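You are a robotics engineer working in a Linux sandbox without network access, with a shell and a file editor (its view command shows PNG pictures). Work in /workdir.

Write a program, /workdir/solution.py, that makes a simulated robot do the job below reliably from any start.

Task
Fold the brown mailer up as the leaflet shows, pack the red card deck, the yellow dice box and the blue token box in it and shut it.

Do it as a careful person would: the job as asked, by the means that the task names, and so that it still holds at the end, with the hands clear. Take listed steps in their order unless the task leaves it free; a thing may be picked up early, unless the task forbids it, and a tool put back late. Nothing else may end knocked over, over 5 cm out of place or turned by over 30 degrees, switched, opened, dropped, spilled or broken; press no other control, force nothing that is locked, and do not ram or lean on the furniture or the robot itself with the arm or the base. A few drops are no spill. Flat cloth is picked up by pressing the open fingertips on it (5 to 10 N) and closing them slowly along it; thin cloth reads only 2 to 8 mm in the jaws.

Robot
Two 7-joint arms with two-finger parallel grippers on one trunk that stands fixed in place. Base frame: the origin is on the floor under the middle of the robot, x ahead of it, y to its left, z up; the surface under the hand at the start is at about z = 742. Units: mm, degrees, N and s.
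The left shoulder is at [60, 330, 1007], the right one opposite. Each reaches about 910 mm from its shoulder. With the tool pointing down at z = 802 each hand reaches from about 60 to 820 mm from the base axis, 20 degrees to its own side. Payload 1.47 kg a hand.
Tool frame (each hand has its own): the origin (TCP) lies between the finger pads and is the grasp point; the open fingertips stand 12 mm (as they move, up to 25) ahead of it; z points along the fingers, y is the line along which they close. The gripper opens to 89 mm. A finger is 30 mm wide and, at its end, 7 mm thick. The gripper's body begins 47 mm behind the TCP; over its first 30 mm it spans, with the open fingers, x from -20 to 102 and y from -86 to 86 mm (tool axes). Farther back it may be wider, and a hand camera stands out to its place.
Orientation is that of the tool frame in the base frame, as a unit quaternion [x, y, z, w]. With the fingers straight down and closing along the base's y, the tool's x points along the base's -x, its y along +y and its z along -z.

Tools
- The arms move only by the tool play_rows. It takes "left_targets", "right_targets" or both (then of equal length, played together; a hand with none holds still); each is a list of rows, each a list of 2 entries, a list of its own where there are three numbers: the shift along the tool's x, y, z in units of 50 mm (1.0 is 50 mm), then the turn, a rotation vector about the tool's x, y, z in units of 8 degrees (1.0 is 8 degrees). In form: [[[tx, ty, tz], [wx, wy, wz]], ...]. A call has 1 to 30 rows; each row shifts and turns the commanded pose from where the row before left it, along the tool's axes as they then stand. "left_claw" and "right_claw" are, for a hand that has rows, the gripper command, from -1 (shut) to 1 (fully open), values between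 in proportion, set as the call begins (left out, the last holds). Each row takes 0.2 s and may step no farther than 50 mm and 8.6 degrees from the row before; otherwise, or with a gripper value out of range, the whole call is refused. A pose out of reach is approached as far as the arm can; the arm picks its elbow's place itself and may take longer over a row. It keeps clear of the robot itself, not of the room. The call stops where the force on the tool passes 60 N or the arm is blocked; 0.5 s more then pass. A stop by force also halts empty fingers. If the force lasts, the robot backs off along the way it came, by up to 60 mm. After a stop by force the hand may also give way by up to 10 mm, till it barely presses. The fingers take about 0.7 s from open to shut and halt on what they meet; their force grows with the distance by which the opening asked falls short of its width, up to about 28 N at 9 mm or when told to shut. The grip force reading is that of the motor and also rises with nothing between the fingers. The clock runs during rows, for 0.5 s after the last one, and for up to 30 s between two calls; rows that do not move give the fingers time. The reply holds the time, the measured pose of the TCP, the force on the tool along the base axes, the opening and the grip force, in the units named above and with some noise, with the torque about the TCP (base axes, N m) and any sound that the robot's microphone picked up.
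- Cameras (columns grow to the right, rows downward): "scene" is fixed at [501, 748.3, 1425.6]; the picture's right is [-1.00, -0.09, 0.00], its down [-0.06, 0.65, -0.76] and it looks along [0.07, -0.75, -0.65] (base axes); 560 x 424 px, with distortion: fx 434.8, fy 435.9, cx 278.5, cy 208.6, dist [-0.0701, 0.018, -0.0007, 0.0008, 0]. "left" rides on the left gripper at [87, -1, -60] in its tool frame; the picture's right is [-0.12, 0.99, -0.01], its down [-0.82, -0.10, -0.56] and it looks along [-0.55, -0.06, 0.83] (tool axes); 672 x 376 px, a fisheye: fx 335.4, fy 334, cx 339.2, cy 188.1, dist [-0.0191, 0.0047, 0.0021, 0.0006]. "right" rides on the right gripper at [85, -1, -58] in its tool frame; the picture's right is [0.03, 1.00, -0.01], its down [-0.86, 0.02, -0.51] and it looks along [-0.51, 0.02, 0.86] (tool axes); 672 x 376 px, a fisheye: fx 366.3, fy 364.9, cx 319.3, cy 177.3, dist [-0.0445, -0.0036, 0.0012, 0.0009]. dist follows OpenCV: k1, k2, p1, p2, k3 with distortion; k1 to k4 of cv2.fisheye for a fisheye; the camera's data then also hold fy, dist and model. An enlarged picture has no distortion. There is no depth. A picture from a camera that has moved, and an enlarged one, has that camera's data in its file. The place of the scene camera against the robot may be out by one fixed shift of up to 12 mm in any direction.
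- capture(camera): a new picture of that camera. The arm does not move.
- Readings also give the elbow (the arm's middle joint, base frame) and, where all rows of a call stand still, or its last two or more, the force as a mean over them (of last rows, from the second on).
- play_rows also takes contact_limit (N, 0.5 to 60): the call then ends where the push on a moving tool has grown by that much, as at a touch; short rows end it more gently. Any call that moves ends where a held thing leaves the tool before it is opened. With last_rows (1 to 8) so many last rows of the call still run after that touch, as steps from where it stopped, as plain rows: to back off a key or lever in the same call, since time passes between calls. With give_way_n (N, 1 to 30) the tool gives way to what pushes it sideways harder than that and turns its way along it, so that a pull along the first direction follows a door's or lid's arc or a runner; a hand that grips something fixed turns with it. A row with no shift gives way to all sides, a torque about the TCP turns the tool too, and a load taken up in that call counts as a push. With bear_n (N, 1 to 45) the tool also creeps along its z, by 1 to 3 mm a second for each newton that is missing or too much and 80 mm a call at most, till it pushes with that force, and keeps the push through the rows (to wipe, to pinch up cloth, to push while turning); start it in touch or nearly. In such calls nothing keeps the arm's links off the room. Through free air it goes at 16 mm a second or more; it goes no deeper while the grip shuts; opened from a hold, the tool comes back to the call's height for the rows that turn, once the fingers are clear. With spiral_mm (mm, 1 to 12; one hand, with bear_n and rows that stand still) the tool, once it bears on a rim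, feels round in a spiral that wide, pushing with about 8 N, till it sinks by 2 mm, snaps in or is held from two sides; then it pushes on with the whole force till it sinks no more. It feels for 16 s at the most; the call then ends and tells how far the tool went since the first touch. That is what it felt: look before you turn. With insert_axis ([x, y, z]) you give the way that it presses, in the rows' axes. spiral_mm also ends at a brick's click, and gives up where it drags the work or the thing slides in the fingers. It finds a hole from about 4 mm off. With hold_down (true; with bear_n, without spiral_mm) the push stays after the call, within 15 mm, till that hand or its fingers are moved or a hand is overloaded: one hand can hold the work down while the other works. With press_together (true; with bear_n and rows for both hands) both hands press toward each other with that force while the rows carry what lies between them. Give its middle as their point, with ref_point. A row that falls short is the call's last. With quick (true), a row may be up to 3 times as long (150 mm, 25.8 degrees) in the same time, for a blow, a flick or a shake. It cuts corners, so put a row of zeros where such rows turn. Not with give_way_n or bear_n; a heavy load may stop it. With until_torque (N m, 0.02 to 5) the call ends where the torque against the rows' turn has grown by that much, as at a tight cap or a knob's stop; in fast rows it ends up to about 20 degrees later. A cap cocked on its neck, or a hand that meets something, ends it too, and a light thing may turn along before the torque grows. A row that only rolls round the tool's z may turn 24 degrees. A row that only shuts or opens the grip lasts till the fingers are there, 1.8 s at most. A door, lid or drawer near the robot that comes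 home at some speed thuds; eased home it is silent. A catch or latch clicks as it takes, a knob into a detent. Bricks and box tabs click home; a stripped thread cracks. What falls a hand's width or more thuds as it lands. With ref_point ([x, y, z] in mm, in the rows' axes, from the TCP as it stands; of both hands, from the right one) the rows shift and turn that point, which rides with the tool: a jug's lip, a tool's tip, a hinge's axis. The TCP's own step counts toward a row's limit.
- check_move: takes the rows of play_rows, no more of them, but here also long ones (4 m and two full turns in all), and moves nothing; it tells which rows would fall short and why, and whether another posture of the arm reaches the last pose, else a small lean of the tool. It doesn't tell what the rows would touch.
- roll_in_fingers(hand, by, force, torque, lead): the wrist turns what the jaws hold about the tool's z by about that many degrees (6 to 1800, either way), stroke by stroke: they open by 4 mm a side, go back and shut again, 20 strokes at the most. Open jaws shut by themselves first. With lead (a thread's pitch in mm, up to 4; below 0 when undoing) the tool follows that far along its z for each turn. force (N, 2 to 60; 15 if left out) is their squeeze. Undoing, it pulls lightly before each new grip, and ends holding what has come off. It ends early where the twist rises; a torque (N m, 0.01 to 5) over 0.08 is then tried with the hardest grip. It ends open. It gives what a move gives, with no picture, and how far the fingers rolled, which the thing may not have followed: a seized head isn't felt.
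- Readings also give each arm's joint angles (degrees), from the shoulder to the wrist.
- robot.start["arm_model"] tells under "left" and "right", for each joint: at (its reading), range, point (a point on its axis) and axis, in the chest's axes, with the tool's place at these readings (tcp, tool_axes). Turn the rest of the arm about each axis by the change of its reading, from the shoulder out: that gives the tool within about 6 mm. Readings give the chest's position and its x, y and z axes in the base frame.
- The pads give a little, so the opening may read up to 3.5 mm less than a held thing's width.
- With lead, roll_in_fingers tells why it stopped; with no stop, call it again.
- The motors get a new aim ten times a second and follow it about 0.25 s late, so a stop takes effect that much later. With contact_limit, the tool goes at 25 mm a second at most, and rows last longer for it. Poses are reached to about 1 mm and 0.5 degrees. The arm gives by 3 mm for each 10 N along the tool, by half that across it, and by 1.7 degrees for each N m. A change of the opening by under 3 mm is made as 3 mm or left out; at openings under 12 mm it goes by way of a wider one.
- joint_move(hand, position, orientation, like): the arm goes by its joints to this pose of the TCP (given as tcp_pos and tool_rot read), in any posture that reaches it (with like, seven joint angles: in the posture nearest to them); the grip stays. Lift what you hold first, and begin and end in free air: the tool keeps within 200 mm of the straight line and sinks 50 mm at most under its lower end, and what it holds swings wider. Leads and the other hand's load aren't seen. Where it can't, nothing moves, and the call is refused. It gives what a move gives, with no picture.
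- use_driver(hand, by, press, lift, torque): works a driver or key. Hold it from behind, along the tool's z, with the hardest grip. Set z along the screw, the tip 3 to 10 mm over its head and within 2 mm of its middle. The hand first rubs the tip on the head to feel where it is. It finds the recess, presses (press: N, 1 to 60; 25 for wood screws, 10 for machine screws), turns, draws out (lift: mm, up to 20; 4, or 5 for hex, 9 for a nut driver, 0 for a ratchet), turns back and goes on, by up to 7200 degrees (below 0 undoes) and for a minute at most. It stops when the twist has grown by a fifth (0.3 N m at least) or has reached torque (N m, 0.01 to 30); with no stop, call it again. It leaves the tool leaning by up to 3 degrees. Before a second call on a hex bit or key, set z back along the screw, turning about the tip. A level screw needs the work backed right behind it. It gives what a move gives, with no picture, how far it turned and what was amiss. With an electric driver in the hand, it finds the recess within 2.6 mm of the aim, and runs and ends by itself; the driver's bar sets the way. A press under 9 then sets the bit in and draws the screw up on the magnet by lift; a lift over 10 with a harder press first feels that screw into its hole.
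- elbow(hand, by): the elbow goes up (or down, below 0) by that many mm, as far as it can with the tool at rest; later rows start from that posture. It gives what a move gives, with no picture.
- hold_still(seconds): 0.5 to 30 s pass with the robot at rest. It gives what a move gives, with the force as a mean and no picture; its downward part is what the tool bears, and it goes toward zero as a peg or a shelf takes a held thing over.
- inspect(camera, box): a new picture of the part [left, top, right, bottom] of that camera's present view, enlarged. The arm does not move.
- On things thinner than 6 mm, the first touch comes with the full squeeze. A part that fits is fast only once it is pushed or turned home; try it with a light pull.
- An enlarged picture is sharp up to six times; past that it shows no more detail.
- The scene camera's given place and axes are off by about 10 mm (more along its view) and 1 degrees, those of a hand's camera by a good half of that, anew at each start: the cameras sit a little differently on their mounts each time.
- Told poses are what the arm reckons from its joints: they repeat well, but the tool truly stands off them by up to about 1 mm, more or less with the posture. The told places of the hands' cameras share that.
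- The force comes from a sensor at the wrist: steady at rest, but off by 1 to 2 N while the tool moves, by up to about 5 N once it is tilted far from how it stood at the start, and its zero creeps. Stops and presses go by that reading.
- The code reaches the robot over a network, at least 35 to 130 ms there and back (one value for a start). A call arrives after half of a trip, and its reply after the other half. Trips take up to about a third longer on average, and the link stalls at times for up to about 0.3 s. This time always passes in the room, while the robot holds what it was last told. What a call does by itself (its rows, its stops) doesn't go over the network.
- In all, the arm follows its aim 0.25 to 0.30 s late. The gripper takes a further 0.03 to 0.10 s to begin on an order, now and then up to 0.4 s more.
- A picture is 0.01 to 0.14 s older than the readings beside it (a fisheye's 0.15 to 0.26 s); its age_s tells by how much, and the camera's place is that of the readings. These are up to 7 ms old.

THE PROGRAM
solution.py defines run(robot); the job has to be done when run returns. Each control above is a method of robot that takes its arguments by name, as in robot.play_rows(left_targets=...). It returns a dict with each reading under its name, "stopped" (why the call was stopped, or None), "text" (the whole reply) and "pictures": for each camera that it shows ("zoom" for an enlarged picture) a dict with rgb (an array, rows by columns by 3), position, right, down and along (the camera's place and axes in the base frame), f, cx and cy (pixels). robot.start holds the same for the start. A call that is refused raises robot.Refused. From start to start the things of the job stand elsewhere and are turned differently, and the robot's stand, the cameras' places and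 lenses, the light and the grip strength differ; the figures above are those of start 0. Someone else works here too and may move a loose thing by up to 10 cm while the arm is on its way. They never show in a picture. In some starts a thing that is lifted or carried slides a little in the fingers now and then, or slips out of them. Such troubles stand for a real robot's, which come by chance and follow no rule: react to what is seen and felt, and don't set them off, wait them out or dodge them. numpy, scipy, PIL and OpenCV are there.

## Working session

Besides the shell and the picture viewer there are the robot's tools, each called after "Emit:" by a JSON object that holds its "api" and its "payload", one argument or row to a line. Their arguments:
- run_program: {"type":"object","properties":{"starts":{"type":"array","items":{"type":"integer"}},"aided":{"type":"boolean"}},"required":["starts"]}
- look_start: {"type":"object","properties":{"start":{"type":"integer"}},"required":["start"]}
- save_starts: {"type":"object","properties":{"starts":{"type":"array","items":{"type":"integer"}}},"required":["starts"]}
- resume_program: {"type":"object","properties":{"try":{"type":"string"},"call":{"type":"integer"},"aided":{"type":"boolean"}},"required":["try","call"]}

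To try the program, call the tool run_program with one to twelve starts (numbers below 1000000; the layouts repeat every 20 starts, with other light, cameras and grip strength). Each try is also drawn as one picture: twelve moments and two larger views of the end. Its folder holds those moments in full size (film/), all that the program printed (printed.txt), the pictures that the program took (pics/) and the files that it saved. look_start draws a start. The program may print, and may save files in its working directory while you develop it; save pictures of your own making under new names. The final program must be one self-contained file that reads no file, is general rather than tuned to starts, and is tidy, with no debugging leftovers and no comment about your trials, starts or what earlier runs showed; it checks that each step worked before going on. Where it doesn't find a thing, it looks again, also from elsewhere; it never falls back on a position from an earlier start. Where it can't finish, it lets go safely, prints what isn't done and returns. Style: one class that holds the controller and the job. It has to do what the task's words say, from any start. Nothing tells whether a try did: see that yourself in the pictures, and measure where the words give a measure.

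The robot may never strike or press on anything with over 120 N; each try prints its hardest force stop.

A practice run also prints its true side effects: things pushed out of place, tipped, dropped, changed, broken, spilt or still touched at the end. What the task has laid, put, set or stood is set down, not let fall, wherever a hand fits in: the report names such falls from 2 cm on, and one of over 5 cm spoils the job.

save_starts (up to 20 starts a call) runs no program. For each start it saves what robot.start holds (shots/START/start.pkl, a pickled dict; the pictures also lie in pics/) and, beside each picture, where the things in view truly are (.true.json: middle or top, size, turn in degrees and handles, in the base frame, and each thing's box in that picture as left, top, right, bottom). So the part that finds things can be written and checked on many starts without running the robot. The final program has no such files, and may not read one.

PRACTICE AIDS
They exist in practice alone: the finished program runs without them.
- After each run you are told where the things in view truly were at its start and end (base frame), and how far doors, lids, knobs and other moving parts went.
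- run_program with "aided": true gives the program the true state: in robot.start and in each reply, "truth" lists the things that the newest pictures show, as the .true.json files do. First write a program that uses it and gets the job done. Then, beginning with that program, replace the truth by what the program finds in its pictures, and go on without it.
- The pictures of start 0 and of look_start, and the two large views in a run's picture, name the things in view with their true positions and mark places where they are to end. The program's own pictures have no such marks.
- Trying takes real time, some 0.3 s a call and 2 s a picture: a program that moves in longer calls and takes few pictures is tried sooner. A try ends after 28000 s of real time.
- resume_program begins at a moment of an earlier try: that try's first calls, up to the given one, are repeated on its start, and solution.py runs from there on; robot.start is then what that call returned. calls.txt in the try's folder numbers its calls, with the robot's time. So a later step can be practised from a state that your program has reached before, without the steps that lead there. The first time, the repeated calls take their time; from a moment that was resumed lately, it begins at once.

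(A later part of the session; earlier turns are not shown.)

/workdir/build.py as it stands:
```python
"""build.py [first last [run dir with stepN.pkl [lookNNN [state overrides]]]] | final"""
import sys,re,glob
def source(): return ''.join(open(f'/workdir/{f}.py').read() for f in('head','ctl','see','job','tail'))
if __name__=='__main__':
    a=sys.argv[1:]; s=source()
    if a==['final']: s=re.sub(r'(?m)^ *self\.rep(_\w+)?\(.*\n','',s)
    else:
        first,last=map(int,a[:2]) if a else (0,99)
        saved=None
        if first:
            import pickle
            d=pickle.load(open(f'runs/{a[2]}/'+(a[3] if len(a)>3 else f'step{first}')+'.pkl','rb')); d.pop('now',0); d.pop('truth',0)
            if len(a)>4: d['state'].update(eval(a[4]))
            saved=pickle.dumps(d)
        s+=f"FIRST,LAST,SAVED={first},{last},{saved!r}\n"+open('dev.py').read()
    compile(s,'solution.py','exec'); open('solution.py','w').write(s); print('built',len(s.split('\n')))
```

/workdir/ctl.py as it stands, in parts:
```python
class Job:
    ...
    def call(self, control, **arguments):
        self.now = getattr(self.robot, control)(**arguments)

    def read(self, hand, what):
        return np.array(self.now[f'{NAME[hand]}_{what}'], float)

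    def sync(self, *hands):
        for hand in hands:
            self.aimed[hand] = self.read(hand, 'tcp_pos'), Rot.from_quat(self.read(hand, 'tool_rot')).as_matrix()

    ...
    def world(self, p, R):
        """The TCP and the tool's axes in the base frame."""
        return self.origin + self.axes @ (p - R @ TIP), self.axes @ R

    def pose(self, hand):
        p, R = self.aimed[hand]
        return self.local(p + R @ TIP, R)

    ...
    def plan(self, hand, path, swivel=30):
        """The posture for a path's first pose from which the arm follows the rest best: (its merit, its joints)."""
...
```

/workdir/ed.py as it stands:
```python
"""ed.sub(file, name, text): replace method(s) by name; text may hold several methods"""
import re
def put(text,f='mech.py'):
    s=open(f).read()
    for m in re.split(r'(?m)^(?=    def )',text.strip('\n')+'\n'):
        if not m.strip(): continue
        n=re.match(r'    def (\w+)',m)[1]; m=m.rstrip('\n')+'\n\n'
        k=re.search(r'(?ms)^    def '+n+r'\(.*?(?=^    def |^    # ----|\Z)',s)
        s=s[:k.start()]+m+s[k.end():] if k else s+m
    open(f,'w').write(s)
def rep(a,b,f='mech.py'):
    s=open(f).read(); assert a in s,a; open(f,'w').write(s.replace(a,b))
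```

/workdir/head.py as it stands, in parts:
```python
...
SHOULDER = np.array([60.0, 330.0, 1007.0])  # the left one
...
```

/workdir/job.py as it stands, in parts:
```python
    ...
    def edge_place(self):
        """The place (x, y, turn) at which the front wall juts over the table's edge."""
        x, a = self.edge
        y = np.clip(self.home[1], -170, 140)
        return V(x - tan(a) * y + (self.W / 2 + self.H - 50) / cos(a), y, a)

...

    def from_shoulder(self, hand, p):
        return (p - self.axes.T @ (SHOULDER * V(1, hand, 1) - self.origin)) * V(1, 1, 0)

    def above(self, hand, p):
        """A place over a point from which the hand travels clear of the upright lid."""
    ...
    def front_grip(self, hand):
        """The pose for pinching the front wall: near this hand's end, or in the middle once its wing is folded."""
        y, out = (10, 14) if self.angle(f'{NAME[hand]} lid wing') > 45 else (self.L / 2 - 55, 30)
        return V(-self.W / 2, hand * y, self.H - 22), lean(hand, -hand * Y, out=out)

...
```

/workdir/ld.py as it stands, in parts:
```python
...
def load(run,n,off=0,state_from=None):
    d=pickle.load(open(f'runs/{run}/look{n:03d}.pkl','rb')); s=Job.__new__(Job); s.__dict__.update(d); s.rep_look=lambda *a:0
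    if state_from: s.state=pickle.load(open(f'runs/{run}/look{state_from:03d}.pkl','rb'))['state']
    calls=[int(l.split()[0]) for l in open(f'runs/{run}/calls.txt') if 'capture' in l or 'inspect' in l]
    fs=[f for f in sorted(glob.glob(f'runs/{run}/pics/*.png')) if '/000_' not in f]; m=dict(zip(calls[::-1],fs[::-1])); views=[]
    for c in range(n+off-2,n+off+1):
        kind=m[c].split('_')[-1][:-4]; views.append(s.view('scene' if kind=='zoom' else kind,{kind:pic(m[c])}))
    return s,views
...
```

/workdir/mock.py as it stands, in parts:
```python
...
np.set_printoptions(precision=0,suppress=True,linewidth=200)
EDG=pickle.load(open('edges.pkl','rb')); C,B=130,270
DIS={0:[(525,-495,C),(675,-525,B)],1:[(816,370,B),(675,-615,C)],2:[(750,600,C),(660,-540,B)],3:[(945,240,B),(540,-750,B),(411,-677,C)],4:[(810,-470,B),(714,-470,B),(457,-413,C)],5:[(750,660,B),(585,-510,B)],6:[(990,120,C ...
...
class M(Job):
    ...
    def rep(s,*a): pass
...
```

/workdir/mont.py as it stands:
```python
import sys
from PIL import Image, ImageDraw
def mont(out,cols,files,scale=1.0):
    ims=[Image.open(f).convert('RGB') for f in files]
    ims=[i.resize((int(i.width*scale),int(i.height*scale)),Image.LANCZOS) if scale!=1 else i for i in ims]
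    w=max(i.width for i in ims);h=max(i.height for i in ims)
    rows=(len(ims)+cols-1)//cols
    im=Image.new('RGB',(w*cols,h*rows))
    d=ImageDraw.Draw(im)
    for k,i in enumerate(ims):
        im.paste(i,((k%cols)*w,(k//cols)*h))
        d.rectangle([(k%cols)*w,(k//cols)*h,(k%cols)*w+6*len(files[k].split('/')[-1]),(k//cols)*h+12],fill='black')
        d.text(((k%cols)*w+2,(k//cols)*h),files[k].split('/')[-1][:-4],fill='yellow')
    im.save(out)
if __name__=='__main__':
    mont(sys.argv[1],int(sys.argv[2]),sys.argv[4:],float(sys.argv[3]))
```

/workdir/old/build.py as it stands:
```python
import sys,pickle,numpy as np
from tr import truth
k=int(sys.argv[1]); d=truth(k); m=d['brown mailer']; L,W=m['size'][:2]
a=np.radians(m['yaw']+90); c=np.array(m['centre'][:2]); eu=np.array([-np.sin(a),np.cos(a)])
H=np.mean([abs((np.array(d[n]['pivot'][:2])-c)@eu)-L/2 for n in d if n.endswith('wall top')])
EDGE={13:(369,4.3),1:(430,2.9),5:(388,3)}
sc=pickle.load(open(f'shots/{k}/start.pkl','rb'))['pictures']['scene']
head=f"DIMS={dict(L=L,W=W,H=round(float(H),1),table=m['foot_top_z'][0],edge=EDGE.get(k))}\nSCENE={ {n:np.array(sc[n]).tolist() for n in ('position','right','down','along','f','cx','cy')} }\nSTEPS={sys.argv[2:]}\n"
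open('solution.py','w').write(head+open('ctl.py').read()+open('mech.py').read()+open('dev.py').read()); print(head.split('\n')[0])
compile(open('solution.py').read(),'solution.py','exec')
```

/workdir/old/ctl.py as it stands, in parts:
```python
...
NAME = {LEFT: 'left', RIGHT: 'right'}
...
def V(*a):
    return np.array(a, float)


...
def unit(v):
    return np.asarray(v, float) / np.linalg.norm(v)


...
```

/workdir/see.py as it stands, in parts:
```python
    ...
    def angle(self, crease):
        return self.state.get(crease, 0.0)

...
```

```bash
cd /workdir && python3 - <<'E'
from ed import *
put('''
    def travel(self, hand, pose, then=(), swivel=30, tries=3):
        """Go by the joints through free air, into a posture that suits the poses to come."""
        like = self.plan(hand, [pose, *then], swivel)[1]
        if np.abs(like - self.read(hand, 'joint angles')).max() > 2:
            tcp, R = self.world(*pose)
            try:
                self.call('joint_move', hand=NAME[hand], position=tcp.tolist(), like=like,
                          orientation=Rot.from_matrix(R).as_quat().tolist())
            except self.robot.Refused:  # aim higher and farther out, where the arm is less cramped
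                if tries == 1:
                    raise
                p = pose[0] + 20 * unit(self.from_shoulder(hand, pose[0])) + 30 * Z
                self.travel(hand, (p, pose[1]), [pose, *then], swivel - 10, tries - 1)
            self.sync(hand)

    def from_shoulder(self, hand, p):
        return (p - self.axes.T @ (SHOULDER * V(1, hand, 1) - self.origin)) * V(1, 1, 0)
''','ctl.py')
rep("""    def from_shoulder(self, hand, p):
        return (p - self.axes.T @ (SHOULDER * V(1, hand, 1) - self.origin)) * V(1, 1, 0)

""","",'job.py')
rep("y = np.clip(self.home[1], -170, 140)","y = np.clip(self.home[1], np.interp(x, [370, 410], [-120, -170]), 140)",'job.py')
import pickle; print({k:(round(v[0]),round(v[1])) for k,v in pickle.load(open('edges.pkl','rb')).items()})
E
tail -5 ctl.py; OMP_NUM_THREADS=1 timeout 570 python3 mock.py "[15,6,16,8,10,3]" 2 v 2>&1 | tail -50 | cut -c1-200
```

```text
{0: (372, 12), 1: (424, 3), 2: (404, 14), 3: (458, -8), 4: (408, 0), 5: (398, 3), 6: (414, -13), 7: (402, 3), 8: (388, -10), 9: (360, 8), 10: (392, -6), 11: (456, -1), 12: (394, 4), 13: (368, 5), 14: (370, -1), 15: (370, -11), 16: (388, -11), 17: (478, 9), 18: (440, -2), 19: (418, -12)}
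        return self.local(p, aim(-Z, -X - hand * 0.25 * Y))

    def from_shoulder(self, hand, p):
        return (p - self.axes.T @ (SHOULDER * V(1, hand, 1) - self.origin)) * V(1, 1, 0)

15 209 blu[766. 222.]>[705. 190.]@front wall red[ 657. -430.]>[ 665. -455.]@front wall yel[ 475. -411.]>[ 370. -470.]@front wall
6 206 yel[788.  15.]>[725.  80.]@front wall red[ 525. -533.]>[ 510. -565.]@front wall blu[ 556. -422.]>[ 365. -530.]@front wall
16 186 yel[ 532. -520.]>[ 620. -475.]@front wall red[664. 124.]>[690. 140.]@front wall
8 168 red[682. 248.]>[705. 250.]@front wall
10 150
3 207 blu[826.  52.]>[680. 195.]@front wall yel[ 468. -482.]>[ 445. -540.]@front wall red[ 626. -414.]>[ 645. -470.]@front wall
245 hold_front.travel RJ4 -7  n=3 [15, 6, 16]
249 hold_front.move RJ4 -4  n=1 [15]
346 front_wall.approach Ltab -5  n=6 [3, 6, 8, 10, 15, 16]
348 front_wall.go Ltab -5  n=6 [3, 6, 8, 10, 15, 16]
378 start_back_wall.move Rwall -16  n=2 [10, 8]
381 start_back_wall.go Rwall -11  n=2 [10, 8]
```

```bash
cd /workdir && python3 - <<'E'
from ed import *
rep("y = np.clip(self.home[1], np.interp(x, [370, 410], [-120, -170]), 140)","y = np.clip(self.home[1], -170, 140)",'job.py')
rep("""        y, out = (10, 14) if self.angle(f'{NAME[hand]} lid wing') > 45 else (self.L / 2 - 55, 30)
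""","""        y, out = self.L / 2 - 55, 30 if self.angle('back wall') > 45 else 18
        if self.angle(f'{NAME[hand]} lid wing') > 45:
            y, out = 10, 14
""",'job.py')
E
OMP_NUM_THREADS=1 timeout 570 python3 mock.py "range(20)" 4 2>&1 | tail -50 | cut -c1-200; python3 build.py
```

```text
348 front_wall.approach LJ4 -1  n=1 [13]
348 front_wall.approach Ltab -5  n=13 [0, 1, 3, 6, 8, 9]
348 front_wall.approach Rtab -5  n=7 [2, 4, 5, 7, 14, 17]
350 front_wall.go Ltab -5  n=13 [0, 1, 3, 6, 8, 9]
350 front_wall.go Rtab -5  n=7 [2, 4, 5, 7, 14, 17]
380 start_back_wall.move Ldis -5  n=1 [19]
406 back_wall.go Lsing -3 [ -67.    5.   90.  135.   52.   44. -104.] n=1 [0]
437 ear.approach Lcard -1 left front ear r8 n=4 [8, 9, 16, 17]
437 ear.approach Rcard -1 right front ear r8 n=4 [8, 9, 16, 17]
437 ear.approach Rwall -15  n=2 [2, 14]
443 ear.move Rwall -24  n=2 [2, 14]
built 1553
```

Emit:
{"api": "run_program", "payload": {
  "starts": [4,5,7,15],
  "aided": true
}}

```text
start 4: the program ran to its end; ended at 785 s after 539 calls; force stops 0; side effects: none; picture: runs/056_start4/film.png
truly, at the start (base frame, mm): brown mailer middle [586.0, 144.0, 743.0], turned -89.0 degrees; red card deck middle [473.0, -225.0, 750.0], turned 118.0 degrees; brown mailer inside top [591.0, 144.0, 745.0], turned -89.0 degrees; yellow dice box middle [685.0, -250.0, 750.0], turned -68.0 degrees; blue token box middle [714.0, 395.0, 750.0], turned -130.0 degrees; brown mailer front wall middle [491.0, 142.0, 743.0], turned to 0.0 degrees (shut 90.0, open 0.0); brown mailer left front ear middle [490.0, 256.0, 743.0], turned to -0.0 degrees (shut 90.0, open 0.0); energy drink can middle [457.0, -413.0, 803.0], turned -53.0 degrees; brown mailer right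 front ear middle [494.0, 27.0, 743.0], turned to -0.0 degrees (shut 90.0, open 0.0); brown mailer right inner wall middle [590.0, -56.0, 743.0], turned to 0.0 degrees (shut 90.0, open 0.0); brown mailer left outer wall middle [584.0, 269.0, 743.0], turned to -0.0 degrees (shut 90.0, open 0.0); brown mailer right wall top middle [590.0, -19.0, 743.0], turned to 0.0 degrees (shut 90.0, open 0.0); brown mailer left wall top middle [583.0, 307.0, 743.0], turned to 0.0 degrees (shut 90.0, open 0.0); brown mailer left inner wall middle [582.0, 344.0, 743.0], turned to 0.0 degrees (shut 90.0, open 0.0); brown mailer right outer wall middle [589.0, 18.0, 743.0], turned to -0.0 degrees (shut 90.0, open 0.0); brown mailer back wall middle [682.0, 146.0, 743.0], turned to -0.0 degrees (shut 90.0, open 0.0)
truly, at the end (base frame, mm): brown mailer left wall top middle [489.0, 199.0, 812.0], turned to 88.2 degrees (shut 90.0, open 0.0); brown mailer right wall top middle [489.0, 23.0, 812.0], turned to 86.7 degrees (shut 90.0, open 0.0); brown mailer left lid wing middle [489.0, 189.0, 787.0], turned to 94.7 degrees (shut 90.0, open 0.0); brown mailer right lid wing middle [490.0, 33.0, 787.0], turned to 93.8 degrees (shut 90.0, open 0.0); brown mailer left outer wall middle [489.0, 202.0, 778.0], turned to 89.6 degrees (shut 90.0, open 0.0); brown mailer right outer wall middle [489.0, 20.0, 778.0], turned to 89.6 degrees (shut 90.0, open 0.0); brown mailer left inner wall middle [489.0, 195.0, 778.0], turned to 91.2 degrees (shut 90.0, open 0.0); brown mailer right inner wall middle [489.0, 27.0, 779.0], turned to 92.7 degrees (shut 90.0, open 0.0); brown mailer lid middle [489.0, 111.0, 813.0], turned to 88.2 degrees (shut 90.0, open 0.0); brown mailer tuck flap middle [430.0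, 111.0, 783.0], turned to 91.4 degrees (shut 90.0, open 0.0); brown mailer front wall middle [427.0, 111.0, 777.0], turned to 89.3 degrees (shut 90.0, open 0.0); brown mailer back wall middle [550.0, 111.0, 778.0], turned to 91.1 degrees (shut 90.0, open 0.0); energy drink can middle [457.0, -413.0, 803.0], turned -53.0 degrees
truly, parts that move: brown mailer front wall turns from 90 (shut) to 0 (open) degrees: 0 at the start, 0 to 161.8 on the way, 89.3 at the end; brown mailer left front ear turns from 90 (shut) to 0 (open) degrees: -0 at the start, -78.9 to 155 on the way, 89.5 at the end; brown mailer right front ear turns from 90 (shut) to 0 (open) degrees: -0 at the start, -78.9 to 154.8 on the way, 89.5 at the end; brown mailer right inner wall turns from 90 (shut) to 0 (open) degrees: 0 at the start, 0 to 109.6 on the way, 92.7 at the end; brown mailer left outer wall turns from 90 (shut) to 0 (open) degrees: -0 at the start, -0 to 90.4 on the way, 89.6 at the end; brown mailer right wall top turns from 90 (shut) to 0 (open) degrees: 0 at the start, -0.2 to 98.4 on the way, 86.7 at the end; brown mailer left wall top turns from 90 (shut) to 0 (open) degrees: 0 at the start, 0 to 98 on the way, 88.2 at the end; brown mailer left inner wall turns from 90 (shut) to 0 (open) degrees: 0 at the start, 0 to 110.1 on the way, 91.2 at the end
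cpu 26

start 5: the program ran to its end; ended at 758 s after 498 calls; force stops 0; side effects: none; picture: runs/056_start5/film.png
truly, at the start (base frame, mm): brown mailer middle [556.0, 121.0, 748.0], turned -131.0 degrees; red card deck middle [696.0, 382.0, 755.0], turned 149.0 degrees; brown mailer inside top [560.0, 118.0, 750.0], turned -131.0 degrees; yellow dice box middle [654.0, -205.0, 755.0], turned 172.0 degrees; blue token box middle [506.0, -250.0, 755.0], turned -125.0 degrees; brown mailer right inner wall middle [418.0, -40.0, 748.0], turned to 0.0 degrees (shut 90.0, open 0.0); brown mailer right back ear middle [540.0, -40.0, 748.0], turned to 0.0 degrees (shut 90.0, open 0.0); brown mailer right wall top middle [441.0, -13.0, 748.0], turned to 0.0 degrees (shut 90.0, open 0.0); brown mailer front wall middle [486.0, 182.0, 748.0], turned to 0.0 degrees (shut 90.0, open 0.0); brown mailer right lid wing middle [618.0, -92.0, 748.0], turned to 0.0 degrees (shut 90.0, open 0.0); brown mailer right outer wall middle [464.0, 14.0, 748.0], turned to -0.0 degrees (shut 90.0, open 0.0); brown mailer left front ear middle [573.0, 281.0, 748.0], turned to -0.0 degrees (shut 90.0, open 0.0); brown mailer left outer wall middle [649.0, 227.0, 748.0], turned to -0.0 degrees (shut 90.0, open 0.0); brown mailer right front ear middle [400.0, 81.0, 748.0], turned to -0.0 degrees (shut 90.0, open 0.0); brown mailer left wall top middle [672.0, 255.0, 748.0], turned to 0.0 degrees (shut 90.0, open 0.0); brown mailer back wall middle [628.0, 59.0, 748.0], turned to -0.0 degrees (shut 90.0, open 0.0)
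truly, at the end (base frame, mm): brown mailer middle [489.0, 107.0, 748.0], turned -88.0 degrees; brown mailer right wall top middle [492.0, 2.0, 814.0], turned to 90.2 degrees (shut 90.0, open 0.0); brown mailer left wall top middle [486.0, 212.0, 814.0], turned to 87.8 degrees (shut 90.0, open 0.0); brown mailer right lid wing middle [492.0, 12.0, 790.0], turned to 95.1 degrees (shut 90.0, open 0.0); brown mailer left lid wing middle [487.0, 202.0, 790.0], turned to 93.7 degrees (shut 90.0, open 0.0); brown mailer right outer wall middle [492.0, -1.0, 781.0], turned to 89.6 degrees (shut 90.0, open 0.0); brown mailer left outer wall middle [486.0, 215.0, 781.0], turned to 89.6 degrees (shut 90.0, open 0.0); brown mailer right inner wall middle [492.0, 6.0, 782.0], turned to 89.2 degrees (shut 90.0, open 0.0); brown mailer left inner wall middle [486.0, 208.0, 782.0], turned to 91.6 degrees (shut 90.0, open 0.0); brown mailer lid middle [489.0, 107.0, 814.0], turned to 88.2 degrees (shut 90.0, open 0.0); brown mailer tuck flap middle [430.0, 105.0, 786.0], turned to 91.4 degrees (shut 90.0, open 0.0); brown mailer front wall middle [427.0, 105.0, 781.0], turned to 89.2 degrees (shut 90.0, open 0.0); brown mailer back wall middle [549.0, 109.0, 781.0], turned to 91.2 degrees (shut 90.0, open 0.0)
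truly, parts that move: brown mailer right inner wall turns from 90 (shut) to 0 (open) degrees: 0 at the start, 0 to 109.7 on the way, 89.2 at the end; brown mailer right back ear turns from 90 (shut) to 0 (open) degrees: 0 at the start, -61 to 149.2 on the way, 89.5 at the end; brown mailer right wall top turns from 90 (shut) to 0 (open) degrees: 0 at the start, -0.2 to 98.6 on the way, 90.2 at the end; brown mailer front wall turns from 90 (shut) to 0 (open) degrees: 0 at the start, 0 to 161.6 on the way, 89.2 at the end; brown mailer right lid wing turns from 90 (shut) to 0 (open) degrees: 0 at the start, -4.7 to 162.3 on the way, 95.1 at the end; brown mailer right outer wall turns from 90 (shut) to 0 (open) degrees: -0 at the start, -0 to 90.4 on the way, 89.6 at the end; brown mailer left front ear turns from 90 (shut) to 0 (open) degrees: -0 at the start, -78.9 to 156.9 on the way, 89.5 at the end; brown mailer left outer wall turns from 90 (shut) to 0 (open) degrees: -0 at the start, -0 to 90.4 on the way, 89.6 at the end
cpu 25

start 7: the program ran to its end; ended at 808 s after 550 calls; force stops 0; side effects: none; picture: runs/056_start7/film.png
truly, at the start (base frame, mm): brown mailer middle [551.0, 101.0, 741.0], turned -66.0 degrees; red card deck middle [607.0, -235.0, 748.0], turned 20.0 degrees; brown mailer inside top [555.0, 103.0, 743.0], turned -66.0 degrees; yellow dice box middle [624.0, 408.0, 748.0], turned 63.0 degrees; blue token box middle [774.0, -74.0, 748.0], turned 161.0 degrees; brown mailer right front ear middle [513.0, -45.0, 741.0], turned to -0.0 degrees (shut 90.0, open 0.0); brown mailer right wall top middle [616.0, -47.0, 741.0], turned to 0.0 degrees (shut 90.0, open 0.0); brown mailer right inner wall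 middle [630.0, -79.0, 741.0], turned to 0.0 degrees (shut 90.0, open 0.0); brown mailer front wall middle [464.0, 62.0, 741.0], turned to 0.0 degrees (shut 90.0, open 0.0); brown mailer right outer wall middle [602.0, -14.0, 741.0], turned to 0.0 degrees (shut 90.0, open 0.0); brown mailer left front ear middle [418.0, 171.0, 741.0], turned to -0.0 degrees (shut 90.0, open 0.0); brown mailer left inner wall middle [471.0, 280.0, 741.0], turned to 0.0 degrees (shut 90.0, open 0.0); brown mailer left wall top middle [485.0, 248.0, 741.0], turned to 0.0 degrees (shut 90.0, open 0.0); brown mailer left outer wall middle [500.0, 216.0, 741.0], turned to 0.0 degrees (shut 90.0, open 0.0); brown mailer left back ear middle [588.0, 246.0, 741.0], turned to 0.0 degrees (shut 90.0, open 0.0); brown mailer right back ear middle [684.0, 31.0, 741.0], turned to 0.0 degrees (shut 90.0, open 0.0)
truly, at the end (base frame, mm): brown mailer right wall top middle [491.0, 7.0, 806.0], turned to 86.1 degrees (shut 90.0, open 0.0); brown mailer left wall top middle [492.0, 188.0, 806.0], turned to 88.2 degrees (shut 90.0, open 0.0); brown mailer right lid wing middle [492.0, 17.0, 783.0], turned to 94.1 degrees (shut 90.0, open 0.0); brown mailer right outer wall middle [491.0, 4.0, 774.0], turned to 89.6 degrees (shut 90.0, open 0.0); brown mailer left lid wing middle [493.0, 178.0, 783.0], turned to 94.5 degrees (shut 90.0, open 0.0); brown mailer right inner wall middle [492.0, 11.0, 774.0], turned to 93.2 degrees (shut 90.0, open 0.0); brown mailer left outer wall middle [492.0, 191.0, 774.0], turned to 89.6 degrees (shut 90.0, open 0.0); brown mailer left inner wall middle [492.0, 184.0, 774.0], turned to 91.1 degrees (shut 90.0, open 0.0); brown mailer lid middle [492.0, 97.0, 806.0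], turned to 88.4 degrees (shut 90.0, open 0.0); brown mailer tuck flap middle [432.0, 98.0, 778.0], turned to 91.2 degrees (shut 90.0, open 0.0); brown mailer front wall middle [429.0, 98.0, 773.0], turned to 89.2 degrees (shut 90.0, open 0.0); brown mailer back wall middle [554.0, 97.0, 774.0], turned to 91.2 degrees (shut 90.0, open 0.0)
truly, parts that move: brown mailer right front ear turns from 90 (shut) to 0 (open) degrees: -0 at the start, -78.9 to 154.9 on the way, 89.5 at the end; brown mailer right wall top turns from 90 (shut) to 0 (open) degrees: 0 at the start, -0.2 to 99.1 on the way, 86.1 at the end; brown mailer right inner wall turns from 90 (shut) to 0 (open) degrees: 0 at the start, 0 to 109.3 on the way, 93.2 at the end; brown mailer front wall turns from 90 (shut) to 0 (open) degrees: 0 at the start, 0 to 161.7 on the way, 89.2 at the end; brown mailer right outer wall turns from 90 (shut) to 0 (open) degrees: 0 at the start, 0 to 90.4 on the way, 89.6 at the end; brown mailer left front ear turns from 90 (shut) to 0 (open) degrees: -0 at the start, -78.9 to 154.6 on the way, 89.5 at the end; brown mailer left inner wall turns from 90 (shut) to 0 (open) degrees: 0 at the start, 0 to 109.6 on the way, 91.1 at the end; brown mailer left wall top turns from 90 (shut) to 0 (open) degrees: 0 at the start, 0 to 99.5 on the way, 88.2 at the end
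cpu 28

start 15: the program ran to its end; ended at 824 s after 537 calls; force stops 0; side effects: none; picture: runs/056_start15/film.png
truly, at the start (base frame, mm): brown mailer middle [533.0, -137.0, 743.0], turned -48.0 degrees; red card deck middle [657.0, -430.0, 750.0], turned 123.0 degrees; brown mailer inside top [536.0, -135.0, 745.0], turned -48.0 degrees; yellow dice box middle [475.0, -411.0, 750.0], turned 25.0 degrees; blue token box middle [766.0, 222.0, 750.0], turned -180.0 degrees; brown mailer right front ear middle [542.0, -282.0, 743.0], turned to -0.0 degrees (shut 90.0, open 0.0); brown mailer front wall middle [465.0, -198.0, 743.0], turned to 0.0 degrees (shut 90.0, open 0.0); brown mailer right outer wall middle [615.0, -230.0, 743.0], turned to -0.0 degrees (shut 90.0, open 0.0); brown mailer left front ear middle [390.0, -112.0, 743.0], turned to -0.0 degrees (shut 90.0, open 0.0); brown mailer right wall top middle [639.0, -257.0, 743.0], turned to 0.0 degrees (shut 90.0, open 0.0); brown mailer right inner wall middle [663.0, -283.0, 743.0], turned to 0.0 degrees (shut 90.0, open 0.0); brown mailer left inner wall middle [403.0, 8.0, 743.0], turned to 0.0 degrees (shut 90.0, open 0.0); brown mailer left wall top middle [427.0, -18.0, 743.0], turned to 0.0 degrees (shut 90.0, open 0.0); brown mailer left outer wall middle [451.0, -45.0, 743.0], turned to -0.0 degrees (shut 90.0, open 0.0); brown mailer right back ear middle [676.0, -162.0, 743.0], turned to 0.0 degrees (shut 90.0, open 0.0); brown mailer back wall middle [601.0, -76.0, 743.0], turned to -0.0 degrees (shut 90.0, open 0.0)
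truly, at the end (base frame, mm): brown mailer left wall top middle [491.0, 18.0, 808.0], turned to 87.7 degrees (shut 90.0, open 0.0); brown mailer right wall top middle [491.0, -158.0, 808.0], turned to 88.1 degrees (shut 90.0, open 0.0); brown mailer left lid wing middle [491.0, 7.0, 785.0], turned to 96.3 degrees (shut 90.0, open 0.0); brown mailer right lid wing middle [491.0, -148.0, 785.0], turned to 95.1 degrees (shut 90.0, open 0.0); brown mailer left outer wall middle [491.0, 21.0, 776.0], turned to 89.6 degrees (shut 90.0, open 0.0); brown mailer right outer wall middle [491.0, -162.0, 776.0], turned to 89.6 degrees (shut 90.0, open 0.0); brown mailer left inner wall middle [491.0, 14.0, 777.0], turned to 91.7 degrees (shut 90.0, open 0.0); brown mailer right inner wall middle [491.0, -155.0, 776.0], turned to 91.3 degrees (shut 90.0, open 0.0); brown mailer lid middle [491.0, -70.0, 809.0], turned to 88.2 degrees (shut 90.0, open 0.0); brown mailer tuck flap middle [434.0, -70.0, 780.0], turned to 91.4 degrees (shut 90.0, open 0.0); brown mailer front wall middle [431.0, -70.0, 775.0], turned to 89.2 degrees (shut 90.0, open 0.0); brown mailer back wall middle [549.0, -70.0, 776.0], turned to 91.2 degrees (shut 90.0, open 0.0)
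truly, parts that move: brown mailer right front ear turns from 90 (shut) to 0 (open) degrees: -0 at the start, -78.9 to 157.1 on the way, 89.5 at the end; brown mailer front wall turns from 90 (shut) to 0 (open) degrees: 0 at the start, 0 to 161.8 on the way, 89.2 at the end; brown mailer right outer wall turns from 90 (shut) to 0 (open) degrees: -0 at the start, -0 to 90.4 on the way, 89.6 at the end; brown mailer left front ear turns from 90 (shut) to 0 (open) degrees: -0 at the start, -78.9 to 154.6 on the way, 89.5 at the end; brown mailer right wall top turns from 90 (shut) to 0 (open) degrees: 0 at the start, -0.2 to 98.4 on the way, 88.1 at the end; brown mailer right inner wall turns from 90 (shut) to 0 (open) degrees: 0 at the start, 0 to 108.9 on the way, 91.3 at the end; brown mailer left inner wall turns from 90 (shut) to 0 (open) degrees: 0 at the start, 0 to 109.9 on the way, 91.7 at the end; brown mailer left wall top turns from 90 (shut) to 0 (open) degrees: 0 at the start, 0 to 98.7 on the way, 87.7 at the end
cpu 28
```

```bash
cd /workdir; python3 sm.py 056 | cut -c1-190 | head -50; ls runs/056_start5/film | tail -3; python3 mont.py m.png 2 0.8 $(for k in 4 5 7 15; do ls runs/056_start$k/pics/*_left.png | tail -1; done)
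```

```text
##### runs/056_start15
last [537 823s] LOOK 1.00 [490.2 -70.2 -0.2] err[-0.8 -0.2 -0.2] LLW=90(96) RLW=90(95) | slides 3 drags 2
##### runs/056_start4
last [539 785s] LOOK 1.00 [488.8 111.3 -0. ] err[-0.2 0.3 -0. ] LLW=90(95) RWT=90(87) RIW=90(93) RLW=90(94) | slides 1 drags 4
##### runs/056_start5
last [498 758s] LOOK 1.00 [487. 107.8 1.4] err[-2. 0.8 -0.6] L=91(88) LLW=90(94) RLW=90(95) | slides 0 drags 2
##### runs/056_start7
10 [437 639s] grasp r:[ 101.6 -263.9 3.2] f[-0.1 -0.3 0.1] o48 RIW=93 RWT=86 M=[-0.7 0.2 1.6] -0 t0
last [550 808s] LOOK 1.00 [491.3 96.9 -0.5] err[-0.7 -0.1 -0.5] L=86(88) LLW=90(94) RWT=90(86) RIW=90(93) RLW=90(94) | slides 3 drags 2
09_569s.png
10_670s.png
11_758s.png
```

View /workdir/m.png

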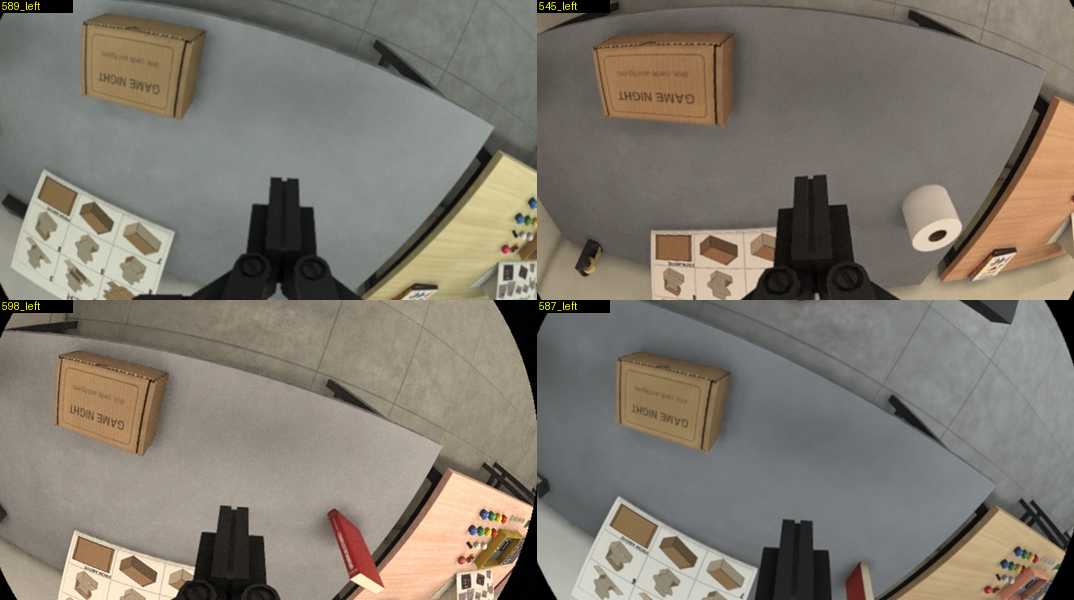

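```bash
cd /workdir && sed -n '/== 10/,/== 11/p' runs/056_start7/log.txt | sed 's/  */ /g; s/[LR][WI][TW]=[0-9()]* *//g' | cut -c1-150; grep -A3 dragged runs/056_start4/log.txt | grep -v "#\|--" | sed 's/  */ /g' | cut -c1-110; grep dims runs/056_start4/log.txt
```

```text
== 10 packing the blue token box after call 408
[412 602s] LOOK 0.99 [492.6 101.8 -0. ] err[ 0.6 -0.2 -0. ] 
[413] items 0.00 blu err[-0.2 0.2 -1. -2.6 -0.8]
[417] items 1.00 blu err[-0.1 0.7 0.6 -1.2 -0.6]
[420 616s] grasp r:[ 205.8 -201.3 2.9] f[-0.7 -0.6 0.1] o48 M=[-0.6 0.2 1.6] 0 t0
 # 421 ['stopped in row 13 (right hand): the held thing left the tool; the commanded pose is now the measured']
[429 627s] LOOK 0.99 [492.7 101.8 0. ] err[ 0.7 -0.2 0. ] 
[430] items 0.00 blu err[ 0.8 1.5 0. -3.7 -1.7]
[434] items 1.00 blu err[-1.1 0.8 -0.2 -1.3 -1. ]
[437 639s] grasp r:[ 101.6 -263.9 3.2] f[-0.1 -0.3 0.1] o48 M=[-0.7 0.2 1.6] -0 t0
[442 646s] LOOK 0.89 [493.3 101.3 0.1] err[ 1.3 -0.7 0.1] 
[443] items 0.48 blu err[-0.4 0.1 0.1 -1.3 -1. ]
 # 446 ['stopped in row 4 (right hand): the force on the tool changed by as much as was asked; the commanded ']
[446 652s] set r:[16.5 0.5 40. ] f[-0.4 -0.4 0.6] o48 M=[-0.3 1.7 1.6] -0 t0
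== 11 folding the right wing after call 450
[56 79s] dragged r:[ 4.2 -123.8 -8.7] f[ 6.8 -0.1 14.3] o83 M=[40.2 3.9 2. ] -5 t0
[65 86s] LOOK 0.99 [521.6 143.5 -5.6] err[ 0.6 -0.5 -0.6]
[70 91s] LOOK 0.98 [521.5 143.6 -5.5] err[ 0.5 -0.4 -0.5]
[73 97s] dragged l:[ 3.9 125.1 -8.1] f[ 6. 0.1 13.2] o82 M=[15.2 -1.1 2. ] -0 t0
[81 104s] LOOK 0.99 [497.5 139.5 -0.1] err[ 0.5 -0.5 -0.1]
[86 108s] LOOK 0.98 [497.4 139.7 -0. ] err[ 0.4 -0.3 -0. ]
[89 114s] dragged l:[ 1.2 124.7 -8.1] f[ 4.1 0.2 12.6] o82 M=[ 8.2 -1. 1. ] 1 t0
[97 121s] LOOK 0.99 [492.1 138.9 0.8] err[ 0.1 -0.1 -0.2]
[102 125s] LOOK 0.99 [492.3 139. 0.8] err[ 0.3 0. -0.2]
[105 130s] dragged r:[ 1.5 -124.7 -7.9] f[ 4. -3.3 12.4] o82 M=[4.2 1. 1. ] -0 t0
[113 137s] LOOK 0.99 [488.1 140.5 0.2] err[0.1 0.5 0.2]
[120 147s] LOOK 0.98 [488.5 140.4 0.2] err[0.5 0.4 0.2]
dims [182.6 123.2  68.7 742. ] [404.    0.2]
```

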